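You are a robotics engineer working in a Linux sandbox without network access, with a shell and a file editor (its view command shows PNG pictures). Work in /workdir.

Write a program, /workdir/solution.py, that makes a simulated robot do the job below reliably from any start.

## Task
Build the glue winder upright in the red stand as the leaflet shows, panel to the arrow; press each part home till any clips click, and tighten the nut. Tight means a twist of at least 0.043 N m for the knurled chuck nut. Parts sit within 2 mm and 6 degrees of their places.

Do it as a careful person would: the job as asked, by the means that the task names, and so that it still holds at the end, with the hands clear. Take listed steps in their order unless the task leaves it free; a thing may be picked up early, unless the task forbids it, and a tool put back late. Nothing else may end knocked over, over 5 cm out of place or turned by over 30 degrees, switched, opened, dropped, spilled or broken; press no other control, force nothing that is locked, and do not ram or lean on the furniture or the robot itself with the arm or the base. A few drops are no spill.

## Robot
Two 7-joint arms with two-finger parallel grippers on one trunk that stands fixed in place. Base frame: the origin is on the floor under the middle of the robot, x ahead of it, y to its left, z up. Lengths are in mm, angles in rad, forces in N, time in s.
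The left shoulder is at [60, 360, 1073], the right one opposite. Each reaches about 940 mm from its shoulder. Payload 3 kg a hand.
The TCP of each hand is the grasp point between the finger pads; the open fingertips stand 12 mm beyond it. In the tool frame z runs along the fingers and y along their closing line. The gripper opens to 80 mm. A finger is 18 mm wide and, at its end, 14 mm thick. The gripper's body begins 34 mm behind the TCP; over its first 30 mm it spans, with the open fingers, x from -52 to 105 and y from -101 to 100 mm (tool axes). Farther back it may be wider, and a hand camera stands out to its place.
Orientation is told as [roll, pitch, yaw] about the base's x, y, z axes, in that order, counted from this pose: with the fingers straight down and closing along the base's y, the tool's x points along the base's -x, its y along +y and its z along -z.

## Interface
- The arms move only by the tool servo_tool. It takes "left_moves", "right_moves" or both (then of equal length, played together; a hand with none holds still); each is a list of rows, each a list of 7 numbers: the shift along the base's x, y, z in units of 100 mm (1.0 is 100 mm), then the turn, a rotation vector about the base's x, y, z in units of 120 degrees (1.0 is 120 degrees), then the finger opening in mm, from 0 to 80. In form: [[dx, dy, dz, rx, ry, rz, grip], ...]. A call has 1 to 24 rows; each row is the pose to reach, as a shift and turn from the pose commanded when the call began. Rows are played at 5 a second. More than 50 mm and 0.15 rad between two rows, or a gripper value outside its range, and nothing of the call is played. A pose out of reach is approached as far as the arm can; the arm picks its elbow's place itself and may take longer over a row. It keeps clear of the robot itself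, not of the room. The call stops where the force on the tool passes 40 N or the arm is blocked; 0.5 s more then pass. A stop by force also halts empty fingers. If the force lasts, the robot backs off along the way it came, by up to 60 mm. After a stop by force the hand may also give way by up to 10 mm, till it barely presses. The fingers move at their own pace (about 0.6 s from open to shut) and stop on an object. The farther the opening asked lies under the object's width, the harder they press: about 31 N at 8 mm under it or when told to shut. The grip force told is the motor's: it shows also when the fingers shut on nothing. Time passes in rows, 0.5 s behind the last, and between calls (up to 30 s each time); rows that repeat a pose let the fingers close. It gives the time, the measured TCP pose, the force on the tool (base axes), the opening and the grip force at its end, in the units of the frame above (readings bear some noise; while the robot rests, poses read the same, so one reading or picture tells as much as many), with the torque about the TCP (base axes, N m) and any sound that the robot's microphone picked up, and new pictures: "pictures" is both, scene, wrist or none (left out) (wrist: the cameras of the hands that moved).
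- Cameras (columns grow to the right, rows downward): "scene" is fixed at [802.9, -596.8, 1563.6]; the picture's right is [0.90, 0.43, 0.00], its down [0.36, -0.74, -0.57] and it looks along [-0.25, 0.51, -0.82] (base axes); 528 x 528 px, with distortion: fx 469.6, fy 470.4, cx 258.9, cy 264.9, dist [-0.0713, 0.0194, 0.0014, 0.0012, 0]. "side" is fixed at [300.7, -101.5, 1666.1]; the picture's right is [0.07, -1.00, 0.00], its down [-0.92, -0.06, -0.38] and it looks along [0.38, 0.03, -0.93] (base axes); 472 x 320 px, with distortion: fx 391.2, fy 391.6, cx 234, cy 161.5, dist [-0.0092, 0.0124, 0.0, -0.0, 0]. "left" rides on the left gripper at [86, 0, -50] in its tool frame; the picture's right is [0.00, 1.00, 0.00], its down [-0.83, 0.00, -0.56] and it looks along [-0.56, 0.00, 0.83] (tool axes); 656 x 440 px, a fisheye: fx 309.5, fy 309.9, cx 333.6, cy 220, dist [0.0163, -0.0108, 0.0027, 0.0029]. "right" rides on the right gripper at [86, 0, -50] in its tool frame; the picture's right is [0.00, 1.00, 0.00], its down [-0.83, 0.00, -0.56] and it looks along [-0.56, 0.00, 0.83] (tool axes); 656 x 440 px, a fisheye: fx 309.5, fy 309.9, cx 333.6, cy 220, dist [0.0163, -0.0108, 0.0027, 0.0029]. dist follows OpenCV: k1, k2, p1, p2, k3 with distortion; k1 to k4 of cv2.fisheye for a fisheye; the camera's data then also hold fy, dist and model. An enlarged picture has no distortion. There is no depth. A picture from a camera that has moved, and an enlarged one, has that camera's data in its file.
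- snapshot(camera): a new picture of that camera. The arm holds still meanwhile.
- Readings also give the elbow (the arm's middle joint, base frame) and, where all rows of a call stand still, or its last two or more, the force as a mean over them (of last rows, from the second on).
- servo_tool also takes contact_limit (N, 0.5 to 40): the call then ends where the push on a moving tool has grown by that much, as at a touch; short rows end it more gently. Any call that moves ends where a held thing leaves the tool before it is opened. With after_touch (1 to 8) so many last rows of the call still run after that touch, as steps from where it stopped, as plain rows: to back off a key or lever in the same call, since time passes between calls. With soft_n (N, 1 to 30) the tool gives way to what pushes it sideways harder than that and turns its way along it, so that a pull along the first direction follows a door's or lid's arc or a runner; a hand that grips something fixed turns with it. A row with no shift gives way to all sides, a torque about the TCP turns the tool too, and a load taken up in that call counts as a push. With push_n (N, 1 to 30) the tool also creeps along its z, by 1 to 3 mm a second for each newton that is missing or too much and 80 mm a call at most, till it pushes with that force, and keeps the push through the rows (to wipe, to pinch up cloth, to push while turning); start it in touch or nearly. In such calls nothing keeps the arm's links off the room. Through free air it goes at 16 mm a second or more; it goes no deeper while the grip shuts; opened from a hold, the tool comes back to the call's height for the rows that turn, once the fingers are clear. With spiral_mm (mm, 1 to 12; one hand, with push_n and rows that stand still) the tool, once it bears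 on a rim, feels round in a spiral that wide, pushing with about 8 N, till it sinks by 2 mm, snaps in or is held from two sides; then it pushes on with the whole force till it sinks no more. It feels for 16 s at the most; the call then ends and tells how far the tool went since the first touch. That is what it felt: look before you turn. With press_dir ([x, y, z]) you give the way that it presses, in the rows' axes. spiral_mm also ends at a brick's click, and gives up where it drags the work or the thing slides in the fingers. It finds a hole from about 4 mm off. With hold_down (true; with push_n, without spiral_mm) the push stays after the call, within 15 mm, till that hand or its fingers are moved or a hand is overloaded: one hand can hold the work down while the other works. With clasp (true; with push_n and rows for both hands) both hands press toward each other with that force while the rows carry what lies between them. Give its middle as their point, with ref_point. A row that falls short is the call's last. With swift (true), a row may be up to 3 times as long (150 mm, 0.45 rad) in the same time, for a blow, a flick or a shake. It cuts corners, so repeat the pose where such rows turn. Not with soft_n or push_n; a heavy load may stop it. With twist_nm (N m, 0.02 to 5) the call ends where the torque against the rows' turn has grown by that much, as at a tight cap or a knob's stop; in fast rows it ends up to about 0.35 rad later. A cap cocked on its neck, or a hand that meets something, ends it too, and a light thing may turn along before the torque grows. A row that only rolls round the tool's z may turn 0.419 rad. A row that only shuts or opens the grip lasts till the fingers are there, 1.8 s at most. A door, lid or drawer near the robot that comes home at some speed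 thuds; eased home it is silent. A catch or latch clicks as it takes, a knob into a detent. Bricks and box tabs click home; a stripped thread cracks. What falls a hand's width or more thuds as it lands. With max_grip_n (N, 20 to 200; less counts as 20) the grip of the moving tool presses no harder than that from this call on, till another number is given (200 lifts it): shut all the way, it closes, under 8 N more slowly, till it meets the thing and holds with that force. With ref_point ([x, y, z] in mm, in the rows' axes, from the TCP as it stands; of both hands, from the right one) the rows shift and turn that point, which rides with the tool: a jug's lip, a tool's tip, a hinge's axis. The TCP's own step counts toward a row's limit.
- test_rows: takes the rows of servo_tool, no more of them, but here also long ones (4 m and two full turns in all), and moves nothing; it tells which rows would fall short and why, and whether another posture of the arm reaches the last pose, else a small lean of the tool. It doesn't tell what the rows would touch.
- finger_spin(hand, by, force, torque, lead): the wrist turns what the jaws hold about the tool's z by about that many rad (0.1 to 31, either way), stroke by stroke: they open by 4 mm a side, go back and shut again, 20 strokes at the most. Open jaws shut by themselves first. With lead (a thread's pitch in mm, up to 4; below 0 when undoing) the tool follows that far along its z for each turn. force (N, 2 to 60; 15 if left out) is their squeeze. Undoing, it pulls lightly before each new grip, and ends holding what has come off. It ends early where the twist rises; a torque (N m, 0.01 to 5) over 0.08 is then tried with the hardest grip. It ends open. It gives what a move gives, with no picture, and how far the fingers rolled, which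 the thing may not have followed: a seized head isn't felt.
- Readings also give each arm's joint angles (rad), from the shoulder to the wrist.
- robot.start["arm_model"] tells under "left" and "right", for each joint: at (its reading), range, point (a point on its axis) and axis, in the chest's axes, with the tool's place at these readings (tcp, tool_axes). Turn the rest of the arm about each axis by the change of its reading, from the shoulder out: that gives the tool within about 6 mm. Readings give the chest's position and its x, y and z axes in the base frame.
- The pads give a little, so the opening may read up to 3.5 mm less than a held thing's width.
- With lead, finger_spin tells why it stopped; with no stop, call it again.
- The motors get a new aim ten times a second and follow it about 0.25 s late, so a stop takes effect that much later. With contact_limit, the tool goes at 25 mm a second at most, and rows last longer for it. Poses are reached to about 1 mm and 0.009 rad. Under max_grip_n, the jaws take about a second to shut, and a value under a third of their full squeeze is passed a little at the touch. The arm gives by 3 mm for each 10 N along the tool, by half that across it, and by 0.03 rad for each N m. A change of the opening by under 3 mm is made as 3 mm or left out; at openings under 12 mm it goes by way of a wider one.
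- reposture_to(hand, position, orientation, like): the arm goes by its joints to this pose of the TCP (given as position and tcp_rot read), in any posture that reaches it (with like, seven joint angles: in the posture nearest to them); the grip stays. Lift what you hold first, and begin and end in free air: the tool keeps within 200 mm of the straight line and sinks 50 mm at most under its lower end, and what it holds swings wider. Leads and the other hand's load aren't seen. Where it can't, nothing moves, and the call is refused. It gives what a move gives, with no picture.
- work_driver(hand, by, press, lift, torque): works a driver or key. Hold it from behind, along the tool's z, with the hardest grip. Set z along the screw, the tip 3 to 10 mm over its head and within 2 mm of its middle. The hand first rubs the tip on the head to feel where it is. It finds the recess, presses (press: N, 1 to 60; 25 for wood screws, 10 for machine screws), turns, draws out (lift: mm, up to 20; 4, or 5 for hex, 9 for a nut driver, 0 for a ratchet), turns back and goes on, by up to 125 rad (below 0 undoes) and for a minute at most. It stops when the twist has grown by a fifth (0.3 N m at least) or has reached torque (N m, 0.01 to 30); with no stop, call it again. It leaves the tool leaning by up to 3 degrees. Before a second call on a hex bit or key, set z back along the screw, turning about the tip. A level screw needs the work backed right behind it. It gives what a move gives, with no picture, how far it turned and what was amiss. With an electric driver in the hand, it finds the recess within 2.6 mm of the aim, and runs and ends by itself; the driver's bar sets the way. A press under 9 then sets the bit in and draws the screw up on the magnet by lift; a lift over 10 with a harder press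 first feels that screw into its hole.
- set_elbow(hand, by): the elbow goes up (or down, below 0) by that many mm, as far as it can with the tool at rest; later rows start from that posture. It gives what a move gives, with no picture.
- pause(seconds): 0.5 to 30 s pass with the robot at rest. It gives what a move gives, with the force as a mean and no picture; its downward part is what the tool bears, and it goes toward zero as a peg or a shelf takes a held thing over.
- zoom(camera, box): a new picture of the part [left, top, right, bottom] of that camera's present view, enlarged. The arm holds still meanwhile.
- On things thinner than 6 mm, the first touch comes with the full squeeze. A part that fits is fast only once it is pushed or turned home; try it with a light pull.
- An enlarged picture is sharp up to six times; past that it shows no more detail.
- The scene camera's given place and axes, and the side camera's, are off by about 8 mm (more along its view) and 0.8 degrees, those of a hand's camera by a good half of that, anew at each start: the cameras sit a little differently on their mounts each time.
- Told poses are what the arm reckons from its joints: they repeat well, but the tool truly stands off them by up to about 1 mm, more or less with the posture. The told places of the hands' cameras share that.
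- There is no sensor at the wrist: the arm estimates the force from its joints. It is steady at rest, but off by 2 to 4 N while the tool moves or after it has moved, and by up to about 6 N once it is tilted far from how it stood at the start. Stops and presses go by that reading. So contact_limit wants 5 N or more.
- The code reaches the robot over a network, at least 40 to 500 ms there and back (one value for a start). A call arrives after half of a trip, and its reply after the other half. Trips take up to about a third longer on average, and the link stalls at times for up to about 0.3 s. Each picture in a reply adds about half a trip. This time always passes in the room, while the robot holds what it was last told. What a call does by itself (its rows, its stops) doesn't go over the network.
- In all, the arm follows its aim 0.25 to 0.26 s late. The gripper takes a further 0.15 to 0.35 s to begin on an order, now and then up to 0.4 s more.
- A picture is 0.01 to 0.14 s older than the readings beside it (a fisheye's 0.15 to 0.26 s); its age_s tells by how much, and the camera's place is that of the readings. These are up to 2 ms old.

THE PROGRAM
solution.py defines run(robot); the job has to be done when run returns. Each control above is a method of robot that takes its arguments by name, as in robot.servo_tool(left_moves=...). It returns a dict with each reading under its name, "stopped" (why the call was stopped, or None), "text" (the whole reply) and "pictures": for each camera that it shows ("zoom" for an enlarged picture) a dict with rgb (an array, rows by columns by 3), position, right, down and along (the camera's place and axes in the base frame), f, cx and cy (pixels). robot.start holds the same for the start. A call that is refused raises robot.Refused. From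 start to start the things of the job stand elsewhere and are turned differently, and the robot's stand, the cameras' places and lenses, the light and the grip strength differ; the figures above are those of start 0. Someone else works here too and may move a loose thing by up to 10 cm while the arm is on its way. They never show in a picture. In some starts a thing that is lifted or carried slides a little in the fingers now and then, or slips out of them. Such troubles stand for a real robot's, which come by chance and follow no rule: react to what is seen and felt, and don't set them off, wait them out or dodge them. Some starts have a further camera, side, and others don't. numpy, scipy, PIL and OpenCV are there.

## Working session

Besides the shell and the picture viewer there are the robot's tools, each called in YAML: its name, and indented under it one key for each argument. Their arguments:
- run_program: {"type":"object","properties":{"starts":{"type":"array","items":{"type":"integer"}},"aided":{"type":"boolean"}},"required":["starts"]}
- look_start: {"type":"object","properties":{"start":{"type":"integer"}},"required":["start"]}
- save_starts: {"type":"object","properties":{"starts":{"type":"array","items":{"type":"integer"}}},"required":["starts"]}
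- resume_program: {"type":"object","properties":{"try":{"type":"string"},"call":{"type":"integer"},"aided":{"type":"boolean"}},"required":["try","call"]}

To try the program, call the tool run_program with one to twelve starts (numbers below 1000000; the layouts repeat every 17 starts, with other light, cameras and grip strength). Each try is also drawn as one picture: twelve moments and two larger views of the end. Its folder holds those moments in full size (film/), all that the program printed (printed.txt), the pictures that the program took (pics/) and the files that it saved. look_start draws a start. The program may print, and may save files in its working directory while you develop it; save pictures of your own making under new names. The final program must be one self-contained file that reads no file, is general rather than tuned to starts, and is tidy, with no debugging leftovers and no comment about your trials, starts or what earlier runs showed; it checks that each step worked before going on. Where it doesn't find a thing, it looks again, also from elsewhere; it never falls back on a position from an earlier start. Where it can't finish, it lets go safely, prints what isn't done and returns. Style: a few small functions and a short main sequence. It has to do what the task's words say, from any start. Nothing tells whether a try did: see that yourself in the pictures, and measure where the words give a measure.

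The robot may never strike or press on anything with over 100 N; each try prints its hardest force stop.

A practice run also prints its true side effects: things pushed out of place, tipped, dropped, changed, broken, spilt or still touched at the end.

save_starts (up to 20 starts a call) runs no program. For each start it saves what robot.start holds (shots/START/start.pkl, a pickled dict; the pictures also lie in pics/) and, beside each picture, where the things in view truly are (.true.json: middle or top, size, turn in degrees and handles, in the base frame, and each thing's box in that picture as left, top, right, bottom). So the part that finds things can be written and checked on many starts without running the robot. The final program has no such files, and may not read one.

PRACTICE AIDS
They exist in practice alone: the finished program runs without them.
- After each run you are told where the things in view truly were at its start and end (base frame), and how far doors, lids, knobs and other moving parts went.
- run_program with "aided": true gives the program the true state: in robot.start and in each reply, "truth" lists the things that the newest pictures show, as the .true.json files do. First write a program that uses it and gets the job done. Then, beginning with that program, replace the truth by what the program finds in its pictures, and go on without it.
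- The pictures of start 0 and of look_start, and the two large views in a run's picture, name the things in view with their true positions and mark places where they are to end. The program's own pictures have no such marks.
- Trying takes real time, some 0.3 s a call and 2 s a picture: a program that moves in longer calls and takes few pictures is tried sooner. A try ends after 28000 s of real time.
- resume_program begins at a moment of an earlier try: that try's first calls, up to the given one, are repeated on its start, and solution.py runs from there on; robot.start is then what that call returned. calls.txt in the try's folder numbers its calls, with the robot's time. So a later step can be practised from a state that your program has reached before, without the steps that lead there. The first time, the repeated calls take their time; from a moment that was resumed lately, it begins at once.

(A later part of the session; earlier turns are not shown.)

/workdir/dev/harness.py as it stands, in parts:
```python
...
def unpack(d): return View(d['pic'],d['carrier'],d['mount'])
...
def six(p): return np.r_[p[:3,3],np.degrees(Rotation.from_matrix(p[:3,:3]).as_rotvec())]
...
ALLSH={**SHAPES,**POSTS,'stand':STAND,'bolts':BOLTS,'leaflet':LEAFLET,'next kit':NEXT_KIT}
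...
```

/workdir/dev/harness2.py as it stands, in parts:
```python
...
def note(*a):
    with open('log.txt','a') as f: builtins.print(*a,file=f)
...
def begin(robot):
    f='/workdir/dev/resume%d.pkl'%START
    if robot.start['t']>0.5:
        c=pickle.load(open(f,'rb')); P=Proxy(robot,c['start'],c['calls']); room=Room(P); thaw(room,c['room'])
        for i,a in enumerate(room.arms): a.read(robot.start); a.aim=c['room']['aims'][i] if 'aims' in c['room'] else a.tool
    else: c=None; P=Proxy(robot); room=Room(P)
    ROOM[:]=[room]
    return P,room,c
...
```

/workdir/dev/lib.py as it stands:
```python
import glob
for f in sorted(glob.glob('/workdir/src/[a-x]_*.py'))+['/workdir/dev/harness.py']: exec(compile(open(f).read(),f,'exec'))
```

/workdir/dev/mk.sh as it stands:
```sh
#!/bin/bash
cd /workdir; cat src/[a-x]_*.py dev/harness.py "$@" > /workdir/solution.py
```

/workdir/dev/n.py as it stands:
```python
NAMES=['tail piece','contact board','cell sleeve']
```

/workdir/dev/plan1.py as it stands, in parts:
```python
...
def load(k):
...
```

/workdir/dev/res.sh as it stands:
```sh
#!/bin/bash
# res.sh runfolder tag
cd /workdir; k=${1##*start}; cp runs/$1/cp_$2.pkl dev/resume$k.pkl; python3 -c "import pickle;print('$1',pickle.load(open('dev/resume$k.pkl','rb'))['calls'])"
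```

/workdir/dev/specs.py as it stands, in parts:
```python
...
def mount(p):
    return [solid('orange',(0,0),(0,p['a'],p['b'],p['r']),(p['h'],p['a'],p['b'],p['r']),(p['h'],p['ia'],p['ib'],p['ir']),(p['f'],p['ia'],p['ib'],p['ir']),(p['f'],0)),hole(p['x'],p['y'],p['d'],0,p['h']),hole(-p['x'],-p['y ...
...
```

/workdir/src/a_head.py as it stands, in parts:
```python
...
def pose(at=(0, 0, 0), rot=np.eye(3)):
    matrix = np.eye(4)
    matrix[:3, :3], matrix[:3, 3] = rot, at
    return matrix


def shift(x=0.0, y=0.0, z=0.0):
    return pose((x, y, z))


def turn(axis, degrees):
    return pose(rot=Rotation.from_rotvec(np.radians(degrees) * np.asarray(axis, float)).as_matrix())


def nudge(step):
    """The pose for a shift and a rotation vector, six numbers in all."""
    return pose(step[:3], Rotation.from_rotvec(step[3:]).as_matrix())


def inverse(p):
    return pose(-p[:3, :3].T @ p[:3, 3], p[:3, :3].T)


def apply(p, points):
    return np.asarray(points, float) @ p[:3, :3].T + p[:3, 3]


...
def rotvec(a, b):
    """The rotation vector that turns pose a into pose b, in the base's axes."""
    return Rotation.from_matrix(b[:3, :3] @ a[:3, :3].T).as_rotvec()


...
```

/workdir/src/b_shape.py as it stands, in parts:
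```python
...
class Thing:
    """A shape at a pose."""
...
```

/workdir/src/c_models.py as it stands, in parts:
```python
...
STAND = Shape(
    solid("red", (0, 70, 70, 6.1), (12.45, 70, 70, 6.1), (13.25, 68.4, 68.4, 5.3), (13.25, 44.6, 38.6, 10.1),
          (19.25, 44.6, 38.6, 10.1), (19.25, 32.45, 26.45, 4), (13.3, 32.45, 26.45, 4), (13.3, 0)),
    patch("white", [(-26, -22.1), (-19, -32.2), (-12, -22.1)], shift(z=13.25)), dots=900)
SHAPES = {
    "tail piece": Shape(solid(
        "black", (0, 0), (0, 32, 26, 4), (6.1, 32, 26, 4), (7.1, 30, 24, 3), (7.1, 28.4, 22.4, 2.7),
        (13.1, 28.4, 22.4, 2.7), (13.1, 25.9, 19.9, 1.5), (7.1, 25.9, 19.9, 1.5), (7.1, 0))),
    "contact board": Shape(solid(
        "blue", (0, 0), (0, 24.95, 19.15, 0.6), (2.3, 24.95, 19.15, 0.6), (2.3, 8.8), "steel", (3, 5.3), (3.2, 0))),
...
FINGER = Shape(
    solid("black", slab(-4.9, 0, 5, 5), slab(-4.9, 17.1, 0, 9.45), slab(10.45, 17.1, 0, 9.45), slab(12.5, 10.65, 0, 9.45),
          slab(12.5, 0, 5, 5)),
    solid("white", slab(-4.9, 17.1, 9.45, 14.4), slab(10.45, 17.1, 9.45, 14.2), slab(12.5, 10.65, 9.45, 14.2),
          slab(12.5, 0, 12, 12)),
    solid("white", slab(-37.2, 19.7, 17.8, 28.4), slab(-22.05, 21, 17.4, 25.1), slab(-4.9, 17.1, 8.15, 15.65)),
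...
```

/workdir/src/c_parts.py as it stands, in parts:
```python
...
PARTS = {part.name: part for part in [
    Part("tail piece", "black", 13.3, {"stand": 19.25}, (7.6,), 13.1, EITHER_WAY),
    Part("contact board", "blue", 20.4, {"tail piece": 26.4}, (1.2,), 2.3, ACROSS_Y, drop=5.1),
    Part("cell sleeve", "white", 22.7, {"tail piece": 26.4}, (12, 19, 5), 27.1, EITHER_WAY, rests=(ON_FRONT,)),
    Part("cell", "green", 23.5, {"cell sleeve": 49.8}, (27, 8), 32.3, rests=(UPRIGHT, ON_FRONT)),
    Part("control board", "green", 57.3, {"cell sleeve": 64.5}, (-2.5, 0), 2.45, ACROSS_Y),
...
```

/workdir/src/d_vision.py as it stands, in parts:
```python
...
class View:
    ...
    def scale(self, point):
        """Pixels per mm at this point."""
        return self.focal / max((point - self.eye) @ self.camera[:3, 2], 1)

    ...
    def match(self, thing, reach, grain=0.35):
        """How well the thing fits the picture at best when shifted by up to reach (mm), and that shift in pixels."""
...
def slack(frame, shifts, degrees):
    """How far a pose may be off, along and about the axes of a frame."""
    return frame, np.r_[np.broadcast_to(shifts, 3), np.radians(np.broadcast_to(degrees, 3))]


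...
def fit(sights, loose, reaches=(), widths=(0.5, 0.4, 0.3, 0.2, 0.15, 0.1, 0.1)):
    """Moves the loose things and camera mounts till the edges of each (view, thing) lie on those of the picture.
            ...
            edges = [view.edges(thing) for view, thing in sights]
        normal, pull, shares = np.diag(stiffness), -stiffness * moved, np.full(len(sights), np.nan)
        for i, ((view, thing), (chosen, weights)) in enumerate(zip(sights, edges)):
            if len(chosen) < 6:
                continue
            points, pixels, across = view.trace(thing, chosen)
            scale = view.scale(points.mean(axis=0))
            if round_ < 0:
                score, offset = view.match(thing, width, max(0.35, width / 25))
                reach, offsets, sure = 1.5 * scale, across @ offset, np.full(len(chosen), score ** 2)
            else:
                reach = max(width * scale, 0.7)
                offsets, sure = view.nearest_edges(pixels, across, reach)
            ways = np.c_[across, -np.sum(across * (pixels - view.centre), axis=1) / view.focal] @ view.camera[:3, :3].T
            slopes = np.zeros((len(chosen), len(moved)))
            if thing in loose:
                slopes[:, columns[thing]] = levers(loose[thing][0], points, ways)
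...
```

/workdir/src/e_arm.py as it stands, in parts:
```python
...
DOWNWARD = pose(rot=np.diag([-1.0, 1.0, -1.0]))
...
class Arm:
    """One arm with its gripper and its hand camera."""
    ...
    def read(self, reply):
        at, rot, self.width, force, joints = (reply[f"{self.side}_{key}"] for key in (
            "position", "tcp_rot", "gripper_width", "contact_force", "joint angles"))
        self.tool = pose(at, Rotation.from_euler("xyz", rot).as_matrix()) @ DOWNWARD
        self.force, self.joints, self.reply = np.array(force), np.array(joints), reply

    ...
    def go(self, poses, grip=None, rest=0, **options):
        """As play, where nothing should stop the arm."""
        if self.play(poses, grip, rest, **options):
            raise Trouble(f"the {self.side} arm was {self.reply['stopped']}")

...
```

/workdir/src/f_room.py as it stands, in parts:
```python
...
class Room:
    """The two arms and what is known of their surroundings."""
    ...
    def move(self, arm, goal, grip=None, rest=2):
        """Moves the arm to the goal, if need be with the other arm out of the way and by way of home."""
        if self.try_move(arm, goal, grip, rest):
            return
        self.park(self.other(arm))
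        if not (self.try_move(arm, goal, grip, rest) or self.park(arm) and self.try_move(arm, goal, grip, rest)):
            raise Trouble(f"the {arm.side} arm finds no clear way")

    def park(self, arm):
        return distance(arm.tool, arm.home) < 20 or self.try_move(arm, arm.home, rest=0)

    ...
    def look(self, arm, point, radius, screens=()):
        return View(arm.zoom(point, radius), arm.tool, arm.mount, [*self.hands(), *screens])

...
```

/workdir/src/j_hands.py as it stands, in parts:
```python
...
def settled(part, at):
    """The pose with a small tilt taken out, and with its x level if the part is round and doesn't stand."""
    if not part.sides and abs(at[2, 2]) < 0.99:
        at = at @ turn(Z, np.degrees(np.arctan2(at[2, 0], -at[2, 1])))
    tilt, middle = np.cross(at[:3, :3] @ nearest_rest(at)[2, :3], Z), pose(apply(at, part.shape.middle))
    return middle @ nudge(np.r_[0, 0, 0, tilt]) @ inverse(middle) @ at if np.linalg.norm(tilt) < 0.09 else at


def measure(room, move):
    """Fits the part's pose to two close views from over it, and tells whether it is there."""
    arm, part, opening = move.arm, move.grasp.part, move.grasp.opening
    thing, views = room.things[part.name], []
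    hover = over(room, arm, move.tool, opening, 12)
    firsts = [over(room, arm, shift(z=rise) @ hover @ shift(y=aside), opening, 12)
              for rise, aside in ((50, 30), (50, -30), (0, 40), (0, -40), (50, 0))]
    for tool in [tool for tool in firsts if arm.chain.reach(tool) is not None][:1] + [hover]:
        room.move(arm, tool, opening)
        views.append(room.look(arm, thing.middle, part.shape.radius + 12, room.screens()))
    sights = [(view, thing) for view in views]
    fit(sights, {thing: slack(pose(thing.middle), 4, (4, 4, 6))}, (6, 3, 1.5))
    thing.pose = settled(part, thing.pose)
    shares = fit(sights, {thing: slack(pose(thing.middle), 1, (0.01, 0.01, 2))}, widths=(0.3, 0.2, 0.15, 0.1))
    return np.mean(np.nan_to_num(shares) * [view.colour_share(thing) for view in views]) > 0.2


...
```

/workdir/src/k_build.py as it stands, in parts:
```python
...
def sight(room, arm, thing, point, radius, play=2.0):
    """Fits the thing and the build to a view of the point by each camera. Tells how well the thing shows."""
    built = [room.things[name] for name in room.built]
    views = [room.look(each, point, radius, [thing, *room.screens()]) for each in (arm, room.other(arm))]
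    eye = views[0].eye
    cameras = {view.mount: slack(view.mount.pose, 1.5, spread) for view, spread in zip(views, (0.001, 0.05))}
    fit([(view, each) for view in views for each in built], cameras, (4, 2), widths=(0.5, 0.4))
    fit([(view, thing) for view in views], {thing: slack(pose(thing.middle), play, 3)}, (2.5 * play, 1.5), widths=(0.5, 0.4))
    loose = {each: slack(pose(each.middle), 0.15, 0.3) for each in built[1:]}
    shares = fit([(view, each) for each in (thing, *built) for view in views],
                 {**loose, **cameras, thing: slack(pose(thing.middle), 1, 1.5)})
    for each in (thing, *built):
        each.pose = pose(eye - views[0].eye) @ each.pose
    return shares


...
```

View /tmp/a.jpg

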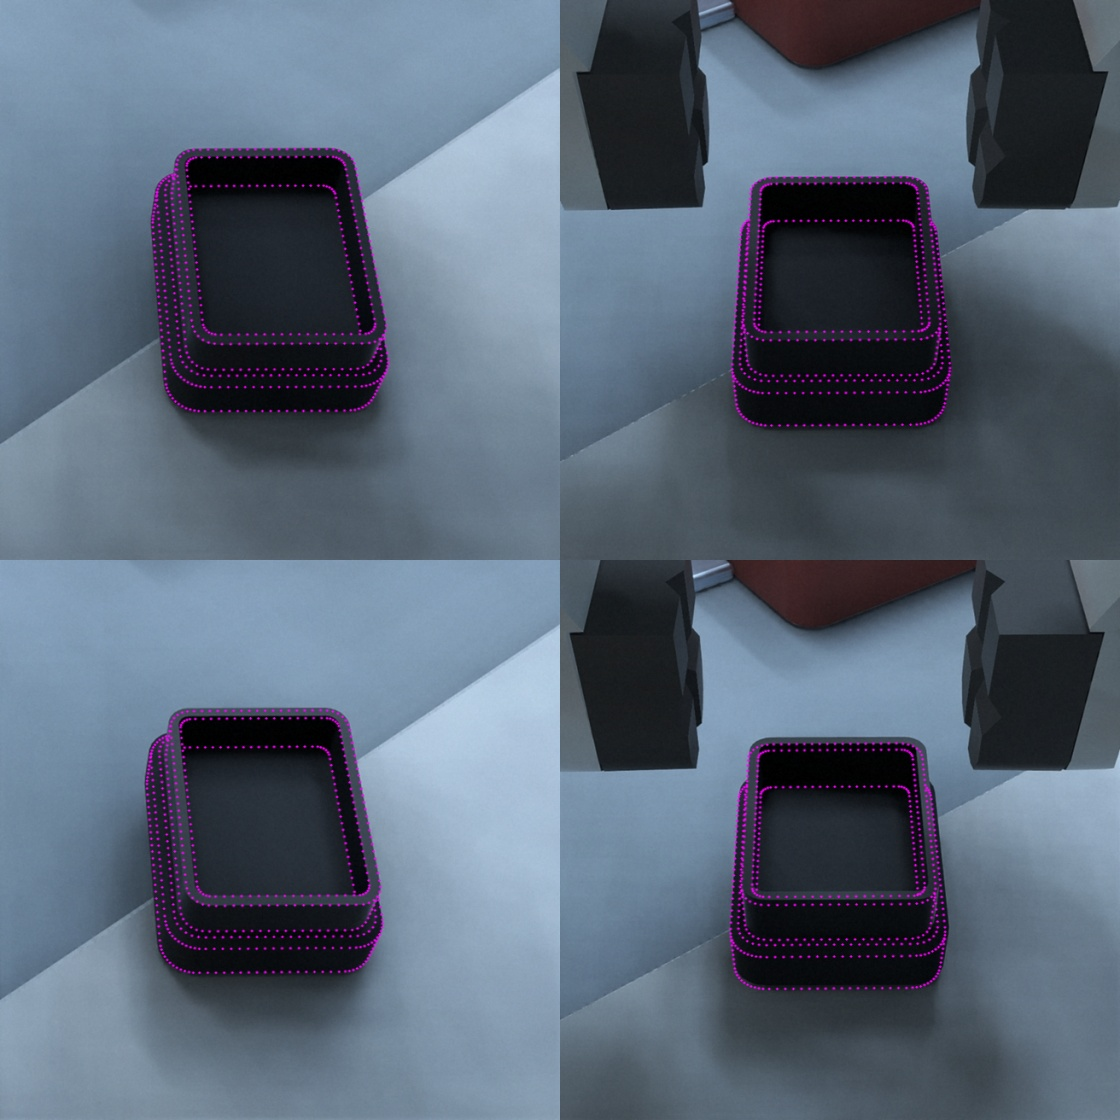

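```bash
cd /workdir; cat > dev/m2.py <<'EOF'
exec(open('/workdir/dev/lib.py').read())
o=pickle.load(open('runs/017_start0/d072_m.pkl','rb')); vs=[unpack(d) for d in o['views']]
c=pickle.load(open('runs/012_start0/cp_survey.pkl','rb')); p0=c['room']['things']['tail piece']
th=Thing(SHAPES['tail piece'],p0.copy()); S=[(v,th) for v in vs]
for r in (6,3,1.5):
    print([(round(float(s),2),o/v.scale(th.middle)) for v in vs for s,o in [v.match(th,r)]])
    fit(S,{th:slack(pose(th.middle),4,(4,4,6))},(r,),()); print(r,six(th.pose))
for w in (0.5, 0.4, 0.3, 0.2, 0.15, 0.1, 0.1):
    s=fit(S,{th:slack(pose(th.middle),4,(4,4,6))},(),(w,)); print(w,six(th.pose),s)
th.pose=p0.copy(); print(fit(S,{th:slack(pose(th.middle),4,(4,4,6))},(6,3,1.5)),six(th.pose))
th.pose=settled(PARTS['tail piece'],th.pose); print(six(th.pose))
EOF
python3 dev/m2.py
```

```text
[(0.58, array([0.36, 0.36])), (0.6, array([0.  , 0.73]))]
6 [648.13  50.41 744.28   0.2   -0.02 101.05]
[(0.57, array([0.36, 0.  ])), (0.6, array([-0.37,  0.37]))]
3 [648.14  49.96 744.03   0.16   0.19 101.24]
[(0.57, array([ 0.36, -0.36])), (0.59, array([-0.37,  0.  ]))]
1.5 [648.1   49.79 743.57   0.12   0.41 101.43]
0.5 [648.13  50.04 743.8    0.02   0.07 101.47] [0.72 0.69]
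0.4 [648.15  50.11 743.84   0.11  -0.13 101.46] [0.7  0.64]
0.3 [648.16  50.1  743.8    0.21  -0.1  101.42] [0.64 0.57]
0.2 [648.15  50.03 743.71   0.15   0.17 101.42] [0.54 0.46]
0.15 [648.13  49.95 743.62   0.01   0.49 101.42] [0.46 0.39]
0.1 [648.1   49.94 743.6    0.     0.62 101.34] [0.35 0.32]
0.1 [648.07  49.95 743.59   0.02   0.63 101.24] [0.36 0.34]
[0.35 0.34] [648.08  49.95 743.6    0.04   0.62 101.26]
[648.12  49.99 743.6    0.     0.   101.26]
```

```bash
cd /workdir; python3 - <<'EOF'
s=open('src/d_vision.py').read()
s=s.replace("view.match(thing, width, max(0.35, width / 25))","view.match(thing, width, max(min(width / 8, 0.35), width / 25))")
s+='''

def lock_on(sights, loose, reach):
    """A fit from that far off. It is made twice, as it may first catch on the edges next to the right ones."""
    fit(sights, loose, (reach, 2.5), (0.5, 0.4, 0.3))
    return fit(sights, loose, (1.2,), (0.25, 0.2, 0.15, 0.1, 0.1))
'''
open('src/d_vision.py','w').write(s)
s=open('src/j_hands.py').read()
s=s.replace("fit(sights, {thing: slack(pose(thing.middle), 4, (4, 4, 6))}, (6, 3, 1.5))","lock_on(sights, {thing: slack(pose(thing.middle), 4, (4, 4, 6))}, 6)")
s=s.replace("{thing: slack(pose(thing.middle), 1, (0.01, 0.01, 2))}, widths=(0.3, 0.2, 0.15, 0.1))","{thing: slack(pose(thing.middle), 1, (0.01, 0.01, 2))}, (1.2,), (0.25, 0.2, 0.15, 0.1))")
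open('src/j_hands.py','w').write(s)
s=open('src/k_build.py').read()
s=s.replace("fit([(view, each) for view in views for each in built], cameras, (4, 2), widths=(0.5, 0.4))","lock_on([(view, each) for view in views for each in built], cameras, 4)")
s=s.replace("fit([(view, thing) for view in views], {thing: slack(pose(thing.middle), play, 3)}, (2.5 * play, 1.5), widths=(0.5, 0.4))","lock_on([(view, thing) for view in views], {thing: slack(pose(thing.middle), play, 3)}, 2.5 * play)")
s=s.replace("thing: slack(pose(thing.middle), 1, 1.5)})","thing: slack(pose(thing.middle), 1, 1.5)}, widths=(0.25, 0.2, 0.15, 0.1, 0.1))")
open('src/k_build.py','w').write(s)
EOF
cat > dev/m2.py <<'EOF'
exec(open('/workdir/dev/lib.py').read())
rng=np.random.default_rng(0)
for f in sys.argv[1:]:
  o=pickle.load(open(f,'rb')); vs=[unpack(d) for d in o['views']]; n,p0=o['things'][0]; t0=time.time()
  for i in range(6):
    m=pose(apply(p0,ALLSH[n].middle)); th=Thing(ALLSH[n],m@nudge(rng.normal(size=6)*[1,1,1.5,.03,.03,.03])@inverse(m)@p0); S=[(v,th) for v in vs]
    s=lock_on(S,{th:slack(pose(th.middle),4,(4,4,6))},6); a=six(th.pose); th.pose=settled(PARTS[n],th.pose)
    s2=fit(S, {th: slack(pose(th.middle), 1, (0.01, 0.01, 2))}, (1.2,), (0.25, 0.2, 0.15, 0.1)); print(a,s,six(th.pose),s2)
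  print(time.time()-t0)
EOF
python3 dev/m2.py runs/013_start0/d071_m.pkl runs/017_start0/d07*_m.pkl;  dev/mk.sh dev/harness2.py dev/n.py dev/e5.py
```

```text
[647.6   50.53 745.03  -0.05   0.41 100.87] [0.44 0.51] [647.63  50.63 745.07  -0.     0.   100.97] [0.43 0.48]
[647.6   50.42 744.93  -0.45   0.88 100.95] [0.41 0.42] [647.63  50.62 745.07  -0.     0.   100.95] [0.42 0.5 ]
[647.6   50.53 745.03  -0.04   0.42 100.86] [0.44 0.51] [647.63  50.63 745.07  -0.     0.   100.97] [0.43 0.48]
[647.69  50.76 744.44   1.15  -1.57 101.41] [0.37 0.41] [647.63  50.62 745.07  -0.     0.   101.  ] [0.43 0.49]
[647.6   50.53 745.03  -0.04   0.41 100.86] [0.44 0.51] [647.63  50.63 745.07  -0.     0.   100.97] [0.43 0.48]
[647.6   50.53 745.03  -0.04   0.42 100.86] [0.44 0.51] [647.63  50.63 745.07  -0.     0.   100.97] [0.43 0.48]
0.43620729446411133
[648.14  50.38 743.99   0.65  -1.72 102.58] [0.2  0.35] [648.19  50.16 744.11  -0.    -0.   102.15] [0.33 0.24]
[647.99  50.14 744.11   0.61   1.38 102.24] [0.29 0.24] [648.19  50.16 744.12  -0.     0.   102.08] [0.32 0.25]
[648.13  49.71 743.9   -0.85   2.01 101.66] [0.37 0.26] [648.19  49.85 743.72  -0.     0.   101.52] [0.31 0.29]
[648.17  49.8  743.57   0.74  -0.96 101.02] [0.26 0.5 ] [648.2   49.59 743.47   0.    -0.   101.16] [0.28 0.36]
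[648.12  49.72 743.88  -0.71   1.83 101.56] [0.37 0.26] [648.18  49.82 743.69  -0.     0.   101.44] [0.3 0.3]
[648.21  49.86 743.97  -2.06   2.28 101.86] [0.38 0.3 ] [648.18  49.98 743.86  -0.     0.   101.74] [0.31 0.27]
0.41715502738952637
```

resume_program:
  try: "012_start0"
  call: 67

```text
start 0: the program crashed; ended at 151 s after 12 calls; force stops 0; side effects: none; picture: runs/018_start0/film.png
truly, at the start (base frame, mm): tail piece middle [647.0, 50.0, 752.0], turned -79.0 degrees; blue contact board middle [506.0, -57.0, 754.0], turned -43.0 degrees; round cell middle [392.0, -25.0, 748.0], turned -52.0 degrees; green control board middle [541.0, 85.0, 754.0], turned -43.0 degrees; drive motor middle [582.0, -88.0, 751.0], turned -93.0 degrees; gearbox middle [595.0, -139.0, 761.0], turned -68.0 degrees; ball bearing middle [666.0, -225.0, 755.0], turned -45.0 degrees; winding rod middle [804.0, -88.0, 792.0], turned -45.0 degrees; cell sleeve middle [511.0, -163.0, 750.0], turned -99.0 degrees; motor mount middle [666.0, 112.0, 751.0], turned 6.0 degrees; tool housing middle [763.0, -18.0, 756.0], turned -158.0 degrees; nose piece middle [716.0, -274.0, 756.0], turned -45.0 degrees; chuck body middle [786.0, -365.0, 746.0], turned 10.0 degrees; knurled chuck nut middle [628.0, -275.0, 748.0], turned -78.0 degrees; grey parts board middle [547.0, 39.0, 746.0], turned -43.0 degrees; leaflet middle [843.0, 135.0, 873.0], turned -41.0 degrees
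truly, at the end (base frame, mm): tail piece middle [650.0, 25.0, 750.0], turned -91.0 degrees; blue contact board middle [506.0, -57.0, 754.0], turned -43.0 degrees; round cell middle [392.0, -25.0, 748.0], turned -52.0 degrees; green control board middle [541.0, 85.0, 754.0], turned -43.0 degrees; drive motor middle [582.0, -88.0, 751.0], turned -93.0 degrees; gearbox middle [595.0, -139.0, 761.0], turned -68.0 degrees; ball bearing middle [666.0, -225.0, 755.0], turned -45.0 degrees; winding rod middle [804.0, -88.0, 792.0], turned -45.0 degrees; cell sleeve middle [511.0, -163.0, 750.0], turned -99.0 degrees; motor mount middle [666.0, 112.0, 751.0], turned 6.0 degrees; tool housing middle [763.0, -18.0, 756.0], turned -158.0 degrees; nose piece middle [716.0, -274.0, 756.0], turned -45.0 degrees; chuck body middle [786.0, -365.0, 746.0], turned 10.0 degrees; knurled chuck nut middle [628.0, -275.0, 748.0], turned -78.0 degrees; grey parts board middle [547.0, 39.0, 746.0], turned -43.0 degrees; grey parts board middle [760.0, -180.0, 754.0], turned -45.0 degrees
Traceback (most recent call last):
  File "solution.py", line 1473, in run
    fit_in(P,room,name,bring(P,room,name))
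    ~~~~~~^^^^^^^^^^^^^^^^^^^^^^^^^^^^^^^^
  File "solution.py", line 1455, in fit_in
    room.move(arm,over(room,arm,goal@inverse(arm.load.pose),arm.width,7)); watch(room,arm,goal[:3,3]); check_load(room,arm)
    ~~~~~~~~~^^^^^^^^^^^^^^^^^^^^^^^^^^^^^^^^^^^^^^^^^^^^^^^^^^^^^^^^^^^^
  File "solution.py", line 907, in move
    if self.try_move(arm, goal, grip, rest):
       ~~~~~~~~~~~~~^^^^^^^^^^^^^^^^^^^^^^^
  File "solution.py", line 902, in try_move
    arm.go(way, grip, rest)
    ~~~~~~^^^^^^^^^^^^^^^^^
  File "solution.py", line 749, in go
    raise Trouble(f"the {self.side} arm was {self.reply['stopped']}")
<run_path>.Trouble: the left arm was stopped in row 4 (left hand): the held thing left the tool; the commanded pose is now the measured one
```

```bash
cd /workdir; cat runs/018_start0/log.txt
```

```text
tail piece left 180 0 True []
 measure tail piece True moved [-0.14  0.24  1.15] 0.1 [647.76  51.03 745.14  -0.     0.   100.93] low 0.43 
width 23.2 of 22.400000000000002
   # 79 servo_tool stopped in row 4 (left hand): the held thing left the tool; the commanded pose is now the measured one left joints allow a turn about the tool's z of: [3.665, -2.967]|stopped in row 4 (left hand): the held thing left the tool; the commanded pose is now the measured one
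```

```bash
cd /workdir; ls runs/017_start0/pics | tail -4; cat > dev/m3.py <<'EOF'
exec(open('/workdir/dev/lib.py').read())
import json,glob,types
c=pickle.load(open('runs/012_start0/cp_survey.pkl','rb')); room=Room(types.SimpleNamespace(start=c['start'])); m0=room.arms[0].mount
for r in ('013_start0','017_start0','018_start0'):
    f=sorted(glob.glob(f'runs/{r}/d*_m.pkl'))[0]; o=pickle.load(open(f,'rb')); n=int(f.split('/d')[1][:3])
    for d in o['views']: print(r,(d['carrier']@m0)[:3,3])
    for j in sorted(glob.glob(f'runs/{r}/pics/*zoom*.json'))[:60]:
        q=json.load(open(j))
        if min(np.linalg.norm(np.array(q['position'])-(d['carrier']@m0)[:3,3]) for d in o['views'])<3: print('   ',j[-22:],{k:q[k] for k in q if k in('position','age_s','along')})
EOF
python3 dev/m3.py
```

```text
089_zoom.json
089_zoom.png
091_zoom.json
091_zoom.png
013_start0 [660.9  141.17 883.74]
013_start0 [631.3  134.06 833.14]
    rt0/pics/086_zoom.json {'position': [662.2, 141.1, 884.0], 'along': [0.1058, -0.5479, -0.8298], 'age_s': 0.187}
    rt0/pics/088_zoom.json {'position': [632.3, 134.3, 833.3], 'along': [0.1061, -0.5482, -0.8297], 'age_s': 0.193}
017_start0 [660.93 140.89 883.57]
017_start0 [631.33 135.09 833.47]
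    rt0/pics/089_zoom.json {'position': [661.8, 140.8, 883.6], 'along': [0.1091, -0.5486, -0.829], 'age_s': 0.182}
    rt0/pics/091_zoom.json {'position': [632.1, 135.2, 833.7], 'along': [0.1095, -0.5485, -0.829], 'age_s': 0.189}
018_start0 [661.06 140.96 883.1 ]
018_start0 [631.16 134.96 833.4 ]
    rt0/pics/089_zoom.json {'position': [661.7, 141.1, 883.2], 'along': [0.1068, -0.5511, -0.8276], 'age_s': 0.196}
    rt0/pics/091_zoom.json {'position': [632.0, 135.2, 833.4], 'along': [0.1073, -0.551, -0.8276], 'age_s': 0.192}
```

```bash
cd /workdir; cat > dev/m3.py <<'EOF'
exec(open('/workdir/dev/lib.py').read())
import json,glob,types
from PIL import Image
c=pickle.load(open('runs/012_start0/cp_survey.pkl','rb')); room=Room(types.SimpleNamespace(start=c['start'])); print([six(a.mount) for a in room.arms],[six(a[0]) for a in c['room']['arms']])
for r in ('013_start0','017_start0','018_start0'):
  pics={j:np.array(Image.open(j[:-4]+'png').convert('RGB')) for j in sorted(glob.glob(f'runs/{r}/pics/*zoom*.json'))[-18:]}
  for f in sorted(glob.glob(f'runs/{r}/d*.pkl')):
    o=pickle.load(open(f,'rb'))
    for d in o['views']:
      for j,im in pics.items():
        if im.shape==d['pic']['rgb'].shape and np.abs(im-d['pic']['rgb'].astype(int)).mean()<.5:
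            q=json.load(open(j)); cam=pose(q['position'],Rotation.from_matrix(np.transpose([q[k] for k in('right','down','along')])).as_matrix())
            m=inverse(d['carrier'])@cam; s=''
            if f.endswith('_m.pkl'):
                v=unpack(d); t=Thing(SHAPES['tail piece'],shift(647.6,50.6,745.07)@turn(Z,101)); sh=lock_on([(v,t)],{t:slack(pose(t.middle),(3,3,.01),(.01,.01,2))},3); s=str(six(t.pose))+str(sh)
            print(f[5:],m[:3,3],np.degrees(rotvec(room.arms[0].mount,m)),s)
EOF
python3 dev/m3.py
```

```text
[array([ 85.9 ,  -0.53, -51.1 , -26.83, -26.71,  87.06]), array([ 85.5 ,   0.47, -50.1 , -26.79, -26.71,  87.05])] [array([ 88.98,   1.83, -54.82, -27.06, -27.15,  87.19]), array([ 83.04,   1.52, -46.99, -27.23, -26.51,  86.91])]
013_start0/d071_m.pkl [ 85.58   0.74 -51.36] [ 0.03  0.02 -0.03] [647.78  50.7  745.07  -0.     0.   101.15][0.53]
013_start0/d071_m.pkl [ 85.95   0.5  -51.26] [ 0.15  0.01 -0.04] [647.52  50.6  745.07  -0.     0.   100.89][0.62]
013_start0/d079_s.pkl [ 85.67   0.34 -51.37] [ 0.09  0.09 -0.05] 
013_start0/d079_s.pkl [ 85.8   -0.26 -50.18] [-0.01 -0.17  0.06] 
013_start0/d082_s.pkl [ 85.95   0.05 -51.28] [ 0.02  0.03 -0.08] 
013_start0/d082_s.pkl [ 85.88  -0.16 -50.29] [-0.01 -0.15  0.06] 
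013_start0/d085_s.pkl [ 85.81  -0.07 -50.98] [ 0.04  0.03 -0.04] 
013_start0/d085_s.pkl [ 86.    -0.16 -50.22] [-0.01 -0.15  0.06] 
013_start0/d088_s.pkl [ 85.74   0.   -50.97] [ 0.04  0.03 -0.03] 
013_start0/d088_s.pkl [ 86.    -0.16 -50.22] [-0.01 -0.15  0.06] 
013_start0/d091_s.pkl [ 85.66   0.03 -51.13] [ 0.06  0.02 -0.  ] 
013_start0/d091_s.pkl [ 86.    -0.16 -50.22] [-0.01 -0.15  0.06] 
013_start0/d094_s.pkl [ 85.76  -0.03 -51.17] [ 0.09  0.03 -0.03] 
013_start0/d094_s.pkl [ 85.8   -0.26 -50.18] [-0.01 -0.15  0.06] 
013_start0/d105_s.pkl [ 85.52  -0.11 -50.93] [ 0.12 -0.01 -0.06] 
013_start0/d105_s.pkl [ 85.84   0.04 -50.49] [ 0.01 -0.15  0.06] 
017_start0/d072_m.pkl [ 85.65   0.31 -51.13] [ 0.17  0.05 -0.03] [648.42  50.99 745.07  -0.    -0.   100.95][0.73]
017_start0/d072_m.pkl [ 85.87   0.25 -51.33] [ 0.14  0.05 -0.03] [647.75  50.68 745.07  -0.     0.   100.88][0.7]
018_start0/d072_m.pkl [ 85.92   0.13 -51.2 ] [ 0.13  0.02 -0.04] [647.8   51.02 745.07  -0.     0.   100.92][0.72]
018_start0/d072_m.pkl [ 85.98   0.34 -51.1 ] [ 0.11  0.03 -0.06] [647.83  50.3  745.07  -0.     0.   100.85][0.62]
```

```bash
cd /workdir; cat > dev/m3.py <<'EOF'
exec(open('/workdir/dev/lib.py').read())
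import json,glob,types
from PIL import Image
c=pickle.load(open('runs/012_start0/cp_survey.pkl','rb')); room=Room(types.SimpleNamespace(start=c['start'])); m0=room.arms[0].mount; m0[:3,3]=(85.8,.15,-51.15)
for r in ('013_start0','017_start0','018_start0'):
  pics={j:np.array(Image.open(j[:-4]+'png').convert('RGB')) for j in sorted(glob.glob(f'runs/{r}/pics/*zoom*.json'))[-18:]}
  for f in sorted(glob.glob(f'runs/{r}/d*.pkl')):
    o=pickle.load(open(f,'rb')); M=f.endswith('_m.pkl')
    for d in o['views'][:2 if M else 1]:
      for j,im in pics.items():
        if im.shape==d['pic']['rgb'].shape and np.abs(im-d['pic']['rgb'].astype(int)).mean()<.5:
            q=json.load(open(j)); cam=pose(q['position'],Rotation.from_matrix(np.transpose([q[k] for k in('right','down','along')])).as_matrix()); s=[]
            for car in (d['carrier'],cam@inverse(m0)):
                v=unpack(d); v.carrier=car; v.mount.pose=c['room']['arms'][0][0]
                if M: t=Thing(SHAPES['tail piece'],shift(647.6,50.6,745.07)@turn(Z,101)); lock_on([(v,t)],{t:slack(pose(t.middle),(3,3,.01),(.01,.01,2))},3)
                else:
                    t=Thing(STAND,c['room']['things']['stand'].copy()); v.screens=[Thing(FINGER,car@turn(Z,a)@shift(y=11)) for a in(0,180)]+[Thing(SHAPES['tail piece'],o['things'][0][1])]; lock_on([(v,t)],{t:slack(pose(t.middle),3,(.01,.01,2))},3)
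                s.append(six(t.pose)[[0,1,2,5]])
            print(f[5:],*s)
EOF
python3 dev/m3.py
```

```text
013_start0/d071_m.pkl [647.78  50.7  745.07 101.15] [648.35  50.53 745.07 101.26]
013_start0/d071_m.pkl [647.52  50.6  745.07 100.89] [647.72  50.7  745.07 100.98]
013_start0/d079_s.pkl [665.18 -63.06 740.23 -44.96] [665.28 -62.99 740.33 -44.91]
013_start0/d082_s.pkl [665.32 -63.03 740.2  -44.99] [665.17 -62.91 740.28 -44.91]
013_start0/d085_s.pkl [665.27 -62.99 740.27 -44.96] [665.08 -63.12 740.06 -44.91]
013_start0/d088_s.pkl [665.21 -63.05 740.26 -44.95] [665.11 -63.18 740.05 -44.91]
013_start0/d091_s.pkl [665.29 -62.82 740.15 -44.95] [665.22 -63.05 740.12 -44.93]
013_start0/d094_s.pkl [665.43 -62.82 740.18 -44.96] [665.24 -63.03 740.17 -44.91]
013_start0/d105_s.pkl [665.27 -62.84 740.3  -45.04] [665.23 -63.28 740.09 -44.95]
017_start0/d072_m.pkl [648.42  50.99 745.07 100.95] [648.27  50.92 745.07 101.  ]
017_start0/d072_m.pkl [647.75  50.68 745.07 100.88] [647.69  50.71 745.07 100.93]
018_start0/d072_m.pkl [647.8   51.02 745.07 100.92] [647.51  51.07 745.07 101.  ]
018_start0/d072_m.pkl [647.83  50.3  745.07 100.85] [647.9   50.62 745.07 100.94]
```

```bash
cd /workdir; 
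cat > dev/e6.py <<'EOF'
def run(robot):
    P,room,c=begin(robot); arm=room.arms[0]; m0=inverse(arm.tool)@pose()  
    m0=Arm(P,'left').mount; m0[:3,3]=(85.8,.15,-51.15)
    room.park(room.arms[1])
    T=pose((678,57,832))@turn(Z,101)@DOWNWARD
    for away in (turn(Z,0)@shift(-100,100,100)@pose(T[:3,3])@DOWNWARD, shift(0,-100,50)@T, shift(0,100,50)@T, shift(30,0,0)@T, shift(-30,0,0)@T, shift(0,0,-30)@T):
        room.move(arm,away); room.move(arm,T)
        for i in range(4):
            v=room.look(arm,np.array([647.6,50.6,751]),34); q=P.last['pictures']['zoom']; s=[]
            cam=pose(q['position'],Rotation.from_matrix(np.transpose([q[k] for k in('right','down','along')])).as_matrix())
            for car in (arm.tool,cam@inverse(m0)):
                v.carrier=car
                t=Thing(SHAPES['tail piece'],shift(647.6,50.6,745.07)@turn(Z,101)); lock_on([(v,t)],{t:slack(pose(t.middle),(3,3,.01),(.01,.01,2))},3); s.append(six(t.pose)[[0,1,5]])
            note(i,*s,arm.tool[:3,3]-T[:3,3],arm.reply['chest position'],np.round(np.degrees(rotvec(T,arm.tool)),2))
            if i: arm.read(P.pause(seconds=0.5*i))
EOF
dev/mk.sh dev/harness2.py dev/e6.py
```

```text
(no output)
```

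resume_program:
  try: "012_start0"
  call: 67

```text
start 0: the program ran to its end; ended at 193 s after 55 calls; force stops 0; side effects: none; picture: runs/019_start0/film.png
truly, at the start (base frame, mm): tail piece middle [647.0, 50.0, 752.0], turned -79.0 degrees; blue contact board middle [506.0, -57.0, 754.0], turned -43.0 degrees; round cell middle [392.0, -25.0, 748.0], turned -52.0 degrees; green control board middle [541.0, 85.0, 754.0], turned -43.0 degrees; drive motor middle [582.0, -88.0, 751.0], turned -93.0 degrees; gearbox middle [595.0, -139.0, 761.0], turned -68.0 degrees; ball bearing middle [666.0, -225.0, 755.0], turned -45.0 degrees; winding rod middle [804.0, -88.0, 792.0], turned -45.0 degrees; cell sleeve middle [511.0, -163.0, 750.0], turned -99.0 degrees; motor mount middle [666.0, 112.0, 751.0], turned 6.0 degrees; tool housing middle [763.0, -18.0, 756.0], turned -158.0 degrees; nose piece middle [716.0, -274.0, 756.0], turned -45.0 degrees; chuck body middle [786.0, -365.0, 746.0], turned 10.0 degrees; knurled chuck nut middle [628.0, -275.0, 748.0], turned -78.0 degrees; grey parts board middle [547.0, 39.0, 746.0], turned -43.0 degrees; leaflet middle [843.0, 135.0, 873.0], turned -41.0 degrees
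truly, at the end (base frame, mm): tail piece middle [647.0, 50.0, 752.0], turned -79.0 degrees; blue contact board middle [506.0, -57.0, 754.0], turned -43.0 degrees; round cell middle [392.0, -25.0, 748.0], turned -52.0 degrees; green control board middle [541.0, 85.0, 754.0], turned -43.0 degrees; drive motor middle [582.0, -88.0, 751.0], turned -93.0 degrees; gearbox middle [595.0, -139.0, 761.0], turned -68.0 degrees; ball bearing middle [666.0, -225.0, 755.0], turned -45.0 degrees; winding rod middle [804.0, -88.0, 792.0], turned -45.0 degrees; cell sleeve middle [511.0, -163.0, 750.0], turned -99.0 degrees; motor mount middle [666.0, 112.0, 751.0], turned 6.0 degrees; tool housing middle [763.0, -18.0, 756.0], turned -158.0 degrees; nose piece middle [716.0, -274.0, 756.0], turned -45.0 degrees; chuck body middle [786.0, -365.0, 746.0], turned 10.0 degrees; knurled chuck nut middle [628.0, -275.0, 748.0], turned -78.0 degrees; grey parts board middle [547.0, 39.0, 746.0], turned -43.0 degrees; leaflet middle [843.0, 135.0, 873.0], turned -41.0 degrees
```

```bash
cd /workdir; cat runs/019_start0/log.txt
```

```text
0 [647.44  51.08 100.74] [647.88  50.75 100.79] [0.4 0.3 0.2] [-0.0, -0.1, 1072.9] [ 0.02 -0.11 -0.22]
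1 [647.47  51.12 100.76] [647.96  50.76 100.82] [0.4 0.3 0.2] [-0.0, -0.1, 1072.9] [ 0.02 -0.11 -0.22]
2 [647.48  51.1  100.77] [647.92  50.81 100.81] [0.4 0.4 0.1] [-0.0, -0.1, 1072.9] [ 0.02 -0.11 -0.22]
3 [647.49  51.12 100.79] [647.93  50.74 100.82] [0.4 0.4 0.1] [-0.0, -0.1, 1072.9] [ 0.02 -0.11 -0.22]
0 [647.56  51.25 100.77] [647.94  50.65 100.85] [0.8 0.4 0.8] [-0.0, -0.1, 1072.9] [ 0.02 -0.11 -0.22]
1 [647.59  51.3  100.73] [647.87  50.74 100.78] [0.8 0.4 0.8] [-0.0, -0.1, 1072.9] [ 0.02 -0.11 -0.22]
2 [647.63  51.19 100.75] [647.87  50.78 100.78] [0.8 0.3 0.7] [-0.0, -0.1, 1072.9] [ 0.02 -0.11 -0.22]
3 [647.63  51.2  100.76] [647.88  50.79 100.79] [0.8 0.3 0.7] [-0.0, -0.1, 1072.9] [ 0.02 -0.11 -0.22]
0 [647.44  51.28 100.77] [647.91  50.85 100.81] [0.3 0.  0.1] [-0.0, -0.1, 1072.9] [ 0.02 -0.11 -0.22]
1 [647.4   51.13 100.75] [647.84  50.85 100.74] [0.3 0.  0.1] [-0.0, -0.1, 1072.9] [ 0.02 -0.11 -0.22]
2 [647.37  51.2  100.76] [647.96  50.75 100.82] [0.3 0.1 0.3] [-0.0, -0.1, 1072.9] [ 0.02 -0.11 -0.22]
3 [647.36  51.2  100.76] [647.95  50.75 100.81] [0.3 0.1 0.3] [-0.0, -0.1, 1072.9] [ 0.02 -0.11 -0.22]
0 [647.52  51.32 100.69] [647.86  50.8  100.77] [0.8 0.6 0.6] [-0.0, -0.1, 1072.9] [ 0.02 -0.11 -0.22]
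1 [647.5   51.24 100.67] [647.81  50.73 100.75] [0.8 0.6 0.6] [-0.0, -0.1, 1072.9] [ 0.02 -0.11 -0.22]
2 [647.6   51.18 100.73] [647.88  50.73 100.78] [0.8 0.6 0.5] [-0.0, -0.1, 1072.9] [ 0.02 -0.11 -0.22]
3 [647.6   51.18 100.74] [647.88  50.73 100.79] [0.8 0.6 0.5] [-0.0, -0.1, 1072.9] [ 0.02 -0.11 -0.22]
0 [647.55  50.95 100.8 ] [647.85  50.57 100.8 ] [ 0.3  0.3 -0.1] [-0.0, -0.1, 1072.9] [ 0.02 -0.11 -0.22]
1 [647.65  51.05 100.81] [647.97  50.65 100.81] [ 0.3  0.3 -0.1] [-0.0, -0.1, 1072.9] [ 0.02 -0.11 -0.22]
2 [647.66  51.11 100.82] [647.94  50.73 100.81] [ 0.3  0.4 -0.1] [-0.0, -0.1, 1072.9] [ 0.02 -0.11 -0.22]
3 [647.66  51.12 100.82] [647.95  50.74 100.82] [ 0.3  0.4 -0.1] [-0.0, -0.1, 1072.9] [ 0.02 -0.11 -0.22]
0 [647.44  51.1  100.79] [647.86  50.75 100.79] [ 0.3 -0.1 -0.3] [-0.0, -0.1, 1072.9] [ 0.02 -0.11 -0.22]
1 [647.44  51.1  100.77] [647.86  50.76 100.77] [ 0.3 -0.1 -0.3] [-0.0, -0.1, 1072.9] [ 0.02 -0.11 -0.22]
2 [647.45  51.11 100.77] [647.87  50.76 100.77] [ 0.3 -0.1 -0.3] [-0.0, -0.1, 1072.9] [ 0.02 -0.11 -0.22]
3 [647.43  51.08 100.78] [647.85  50.73 100.79] [ 0.3 -0.1 -0.3] [-0.0, -0.1, 1072.9] [ 0.02 -0.11 -0.22]
```

```bash
cd /workdir; 
cat > dev/e6.py <<'EOF'
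def run(robot):
    P,room,c=begin(robot); arm=room.arms[0]; rng=np.random.default_rng(1)
    m0=Arm(P,'left').mount; m0[:3,3]=(85.8,.15,-51.15); A=arm.aim.copy()
    room.park(room.arms[1])
    for k in range(10):
        T=pose(np.array((678,57,832))+rng.normal(size=3)*(1 if k<5 else 10))@turn(Z,101)@DOWNWARD
        room.move(arm,A,80); room.move(arm,T,30)
        for i in range(2):
            v=room.look(arm,np.array([647.6,50.6,751]),34); q=P.last['pictures']['zoom']; s=[]
            cam=pose(q['position'],Rotation.from_matrix(np.transpose([q[k] for k in('right','down','along')])).as_matrix())
            for car in (arm.tool,cam@inverse(m0)):
                v.carrier=car
                t=Thing(SHAPES['tail piece'],shift(647.6,50.6,745.07)@turn(Z,101)); lock_on([(v,t)],{t:slack(pose(t.middle),(3,3,.01),(.01,.01,2))},3); s.append(six(t.pose)[[0,1,5]])
            note(i,*s,arm.tool[:3,3]-T[:3,3],np.round(np.degrees(rotvec(T,arm.tool)),2),arm.joints[:3])
            if not i: arm.read(P.pause(seconds=1.5))
EOF
dev/mk.sh dev/harness2.py dev/e6.py
```

```text
(no output)
```

resume_program:
  try: "012_start0"
  call: 67

```text
start 0: the program ran to its end; ended at 243 s after 51 calls; force stops 0; side effects: none; picture: runs/020_start0/film.png
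truly, at the start (base frame, mm): tail piece middle [647.0, 50.0, 752.0], turned -79.0 degrees; blue contact board middle [506.0, -57.0, 754.0], turned -43.0 degrees; round cell middle [392.0, -25.0, 748.0], turned -52.0 degrees; green control board middle [541.0, 85.0, 754.0], turned -43.0 degrees; drive motor middle [582.0, -88.0, 751.0], turned -93.0 degrees; gearbox middle [595.0, -139.0, 761.0], turned -68.0 degrees; ball bearing middle [666.0, -225.0, 755.0], turned -45.0 degrees; winding rod middle [804.0, -88.0, 792.0], turned -45.0 degrees; cell sleeve middle [511.0, -163.0, 750.0], turned -99.0 degrees; motor mount middle [666.0, 112.0, 751.0], turned 6.0 degrees; tool housing middle [763.0, -18.0, 756.0], turned -158.0 degrees; nose piece middle [716.0, -274.0, 756.0], turned -45.0 degrees; chuck body middle [786.0, -365.0, 746.0], turned 10.0 degrees; knurled chuck nut middle [628.0, -275.0, 748.0], turned -78.0 degrees; grey parts board middle [547.0, 39.0, 746.0], turned -43.0 degrees; leaflet middle [843.0, 135.0, 873.0], turned -41.0 degrees
truly, at the end (base frame, mm): tail piece middle [647.0, 50.0, 752.0], turned -79.0 degrees; blue contact board middle [506.0, -57.0, 754.0], turned -43.0 degrees; round cell middle [392.0, -25.0, 748.0], turned -52.0 degrees; green control board middle [541.0, 85.0, 754.0], turned -43.0 degrees; drive motor middle [582.0, -88.0, 751.0], turned -93.0 degrees; gearbox middle [595.0, -139.0, 761.0], turned -68.0 degrees; ball bearing middle [666.0, -225.0, 755.0], turned -45.0 degrees; winding rod middle [804.0, -88.0, 792.0], turned -45.0 degrees; cell sleeve middle [511.0, -163.0, 750.0], turned -99.0 degrees; motor mount middle [666.0, 112.0, 751.0], turned 6.0 degrees; tool housing middle [763.0, -18.0, 756.0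], turned -158.0 degrees; nose piece middle [716.0, -274.0, 756.0], turned -45.0 degrees; chuck body middle [786.0, -365.0, 746.0], turned 10.0 degrees; knurled chuck nut middle [628.0, -275.0, 748.0], turned -78.0 degrees; grey parts board middle [547.0, 39.0, 746.0], turned -43.0 degrees; leaflet middle [843.0, 135.0, 873.0], turned -41.0 degrees
```

```bash
cd /workdir; cat runs/020_start0/log.txt
```

```text
0 [648.23  51.26 100.77] [648.61  50.69 100.84] [0.75 0.08 0.27] [-0.24 -0.28  0.01] [ 0.67  0.74 -0.26]
1 [647.43  51.45 100.79] [647.93  50.8  100.79] [0.45 0.28 0.37] [-0.24 -0.28  0.01] [ 0.67  0.74 -0.26]
0 [647.43  51.21 100.78] [648.15  50.88 100.85] [ 0.2   0.29 -0.35] [-0.11 -0.02 -0.22] [ 0.75  0.76 -0.35]
1 [647.36  51.12 100.79] [648.17  50.71 100.88] [ 0.3   0.49 -0.15] [-0.11 -0.02 -0.22] [ 0.75  0.76 -0.35]
0 [647.67  51.26 100.71] [648.02  50.85 100.73] [0.54 0.12 0.04] [-0.11 -0.02 -0.22] [ 0.76  0.76 -0.35]
1 [647.64  51.22 100.79] [648.03  50.81 100.81] [0.64 0.22 0.24] [-0.11 -0.02 -0.22] [ 0.76  0.76 -0.36]
0 [647.13  51.   100.69] [647.83  50.51 100.79] [ 0.31 -0.13  0.05] [-0.27  0.18 -0.22] [ 0.76  0.77 -0.36]
1 [647.14  51.11 100.77] [647.96  50.67 100.84] [ 0.21 -0.13  0.15] [-0.27  0.18 -0.22] [ 0.76  0.77 -0.36]
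0 [647.65  51.14 100.77] [647.9   50.9  100.81] [0.74 0.16 0.28] [ 0.    0.   -0.27] [ 0.78  0.77 -0.38]
1 [647.55  51.09 100.8 ] [647.93  50.75 100.83] [0.64 0.16 0.38] [ 0.    0.   -0.27] [ 0.78  0.77 -0.38]
0 [647.49  50.94 100.77] [648.09  50.68 100.84] [ 0.21 -0.2  -0.18] [-0.16  0.2   0.01] [ 0.78  0.8  -0.39]
1 [647.51  50.87 100.81] [648.03  50.55 100.86] [ 0.31 -0.1   0.12] [-0.13  0.09  0.01] [ 0.78  0.79 -0.39]
0 [647.8   51.15 100.8 ] [648.21  51.04 100.76] [0.42 0.07 0.32] [-0.3   0.06 -0.39] [ 0.8   0.76 -0.39]
1 [647.7   51.04 100.81] [648.17  50.93 100.81] [0.52 0.17 0.52] [-0.3   0.06 -0.39] [ 0.8   0.76 -0.39]
0 [647.49  51.01 100.82] [648.    50.63 100.83] [ 0.26 -0.14  0.33] [-0.14 -0.2   0.01] [ 0.79  0.73 -0.41]
1 [647.42  51.07 100.85] [647.97  50.7  100.86] [0.26 0.06 0.43] [-0.14 -0.2   0.01] [ 0.79  0.73 -0.41]
0 [647.85  51.58 100.82] [648.24  51.26 100.9 ] [ 1.01 -0.01 -0.05] [-0.23 -0.04 -0.1 ] [ 0.86  0.74 -0.41]
1 [647.75  51.31 100.89] [648.04  50.76 100.94] [1.01 0.19 0.15] [-0.2  -0.16 -0.1 ] [ 0.86  0.74 -0.41]
0 [647.83  51.76 100.81] [648.25  51.09 100.86] [ 0.72 -0.04  0.33] [ 0.13 -0.09  0.01] [ 0.85  0.78 -0.46]
1 [647.56  51.22 100.8 ] [648.08  50.54 100.83] [0.62 0.06 0.33] [ 0.13 -0.09  0.01] [ 0.85  0.78 -0.46]
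```

```bash
cd /workdir; dev/res.sh 013_start0 over
cat > dev/e6.py <<'EOF'
def run(robot):
    P,room,c=begin(robot); arm=room.arms[0]; rng=np.random.default_rng(1); S=room.things['stand']
    m0=Arm(P,'left').mount; m0[:3,3]=(85.8,.15,-51.15); A=shift(z=4)@arm.aim.copy()
    def see():
        v=room.look(arm,S.middle+5*Z,42,[Thing(arm.load.shape,arm.tool@arm.load.pose)]); q=P.last['pictures']['zoom']; s=[]
        cam=pose(q['position'],Rotation.from_matrix(np.transpose([q[k] for k in('right','down','along')])).as_matrix())
        t=Thing(STAND,S.pose.copy()); lock_on([(v,t)],{t:slack(pose(t.middle),3,(.01,.01,2))},3); rel=inverse(v.carrier)@t.pose
        return np.concatenate([(car@rel-S.pose)[:3,3] for car in (arm.aim,arm.tool,cam@inverse(m0))])
    def show(tag,e): e=np.array(e); note(tag,'sd',e.std(0),'\n',e.T[:3])
    def cyc(hs,sd,rest=1):
        e=[]
        for k in range(8):
            T=shift(*rng.normal(size=2)*sd)@A; arm.go([shift(z=h)@T for h in hs],rest=rest); e.append(see())
        return e
    show('same 3,6,3,0',cyc((3,6,3,0),0))
    show('lat 3,6,3,0',cyc((3,6,3,0),.4))
    show('lat 3,6,4.5,3,1.5,0',cyc((3,6,4.5,3,1.5,0),.4))
    show('lat 3,0',cyc((3,0),.4))
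EOF
dev/mk.sh dev/harness2.py dev/e6.py
```

```text
013_start0 95
```

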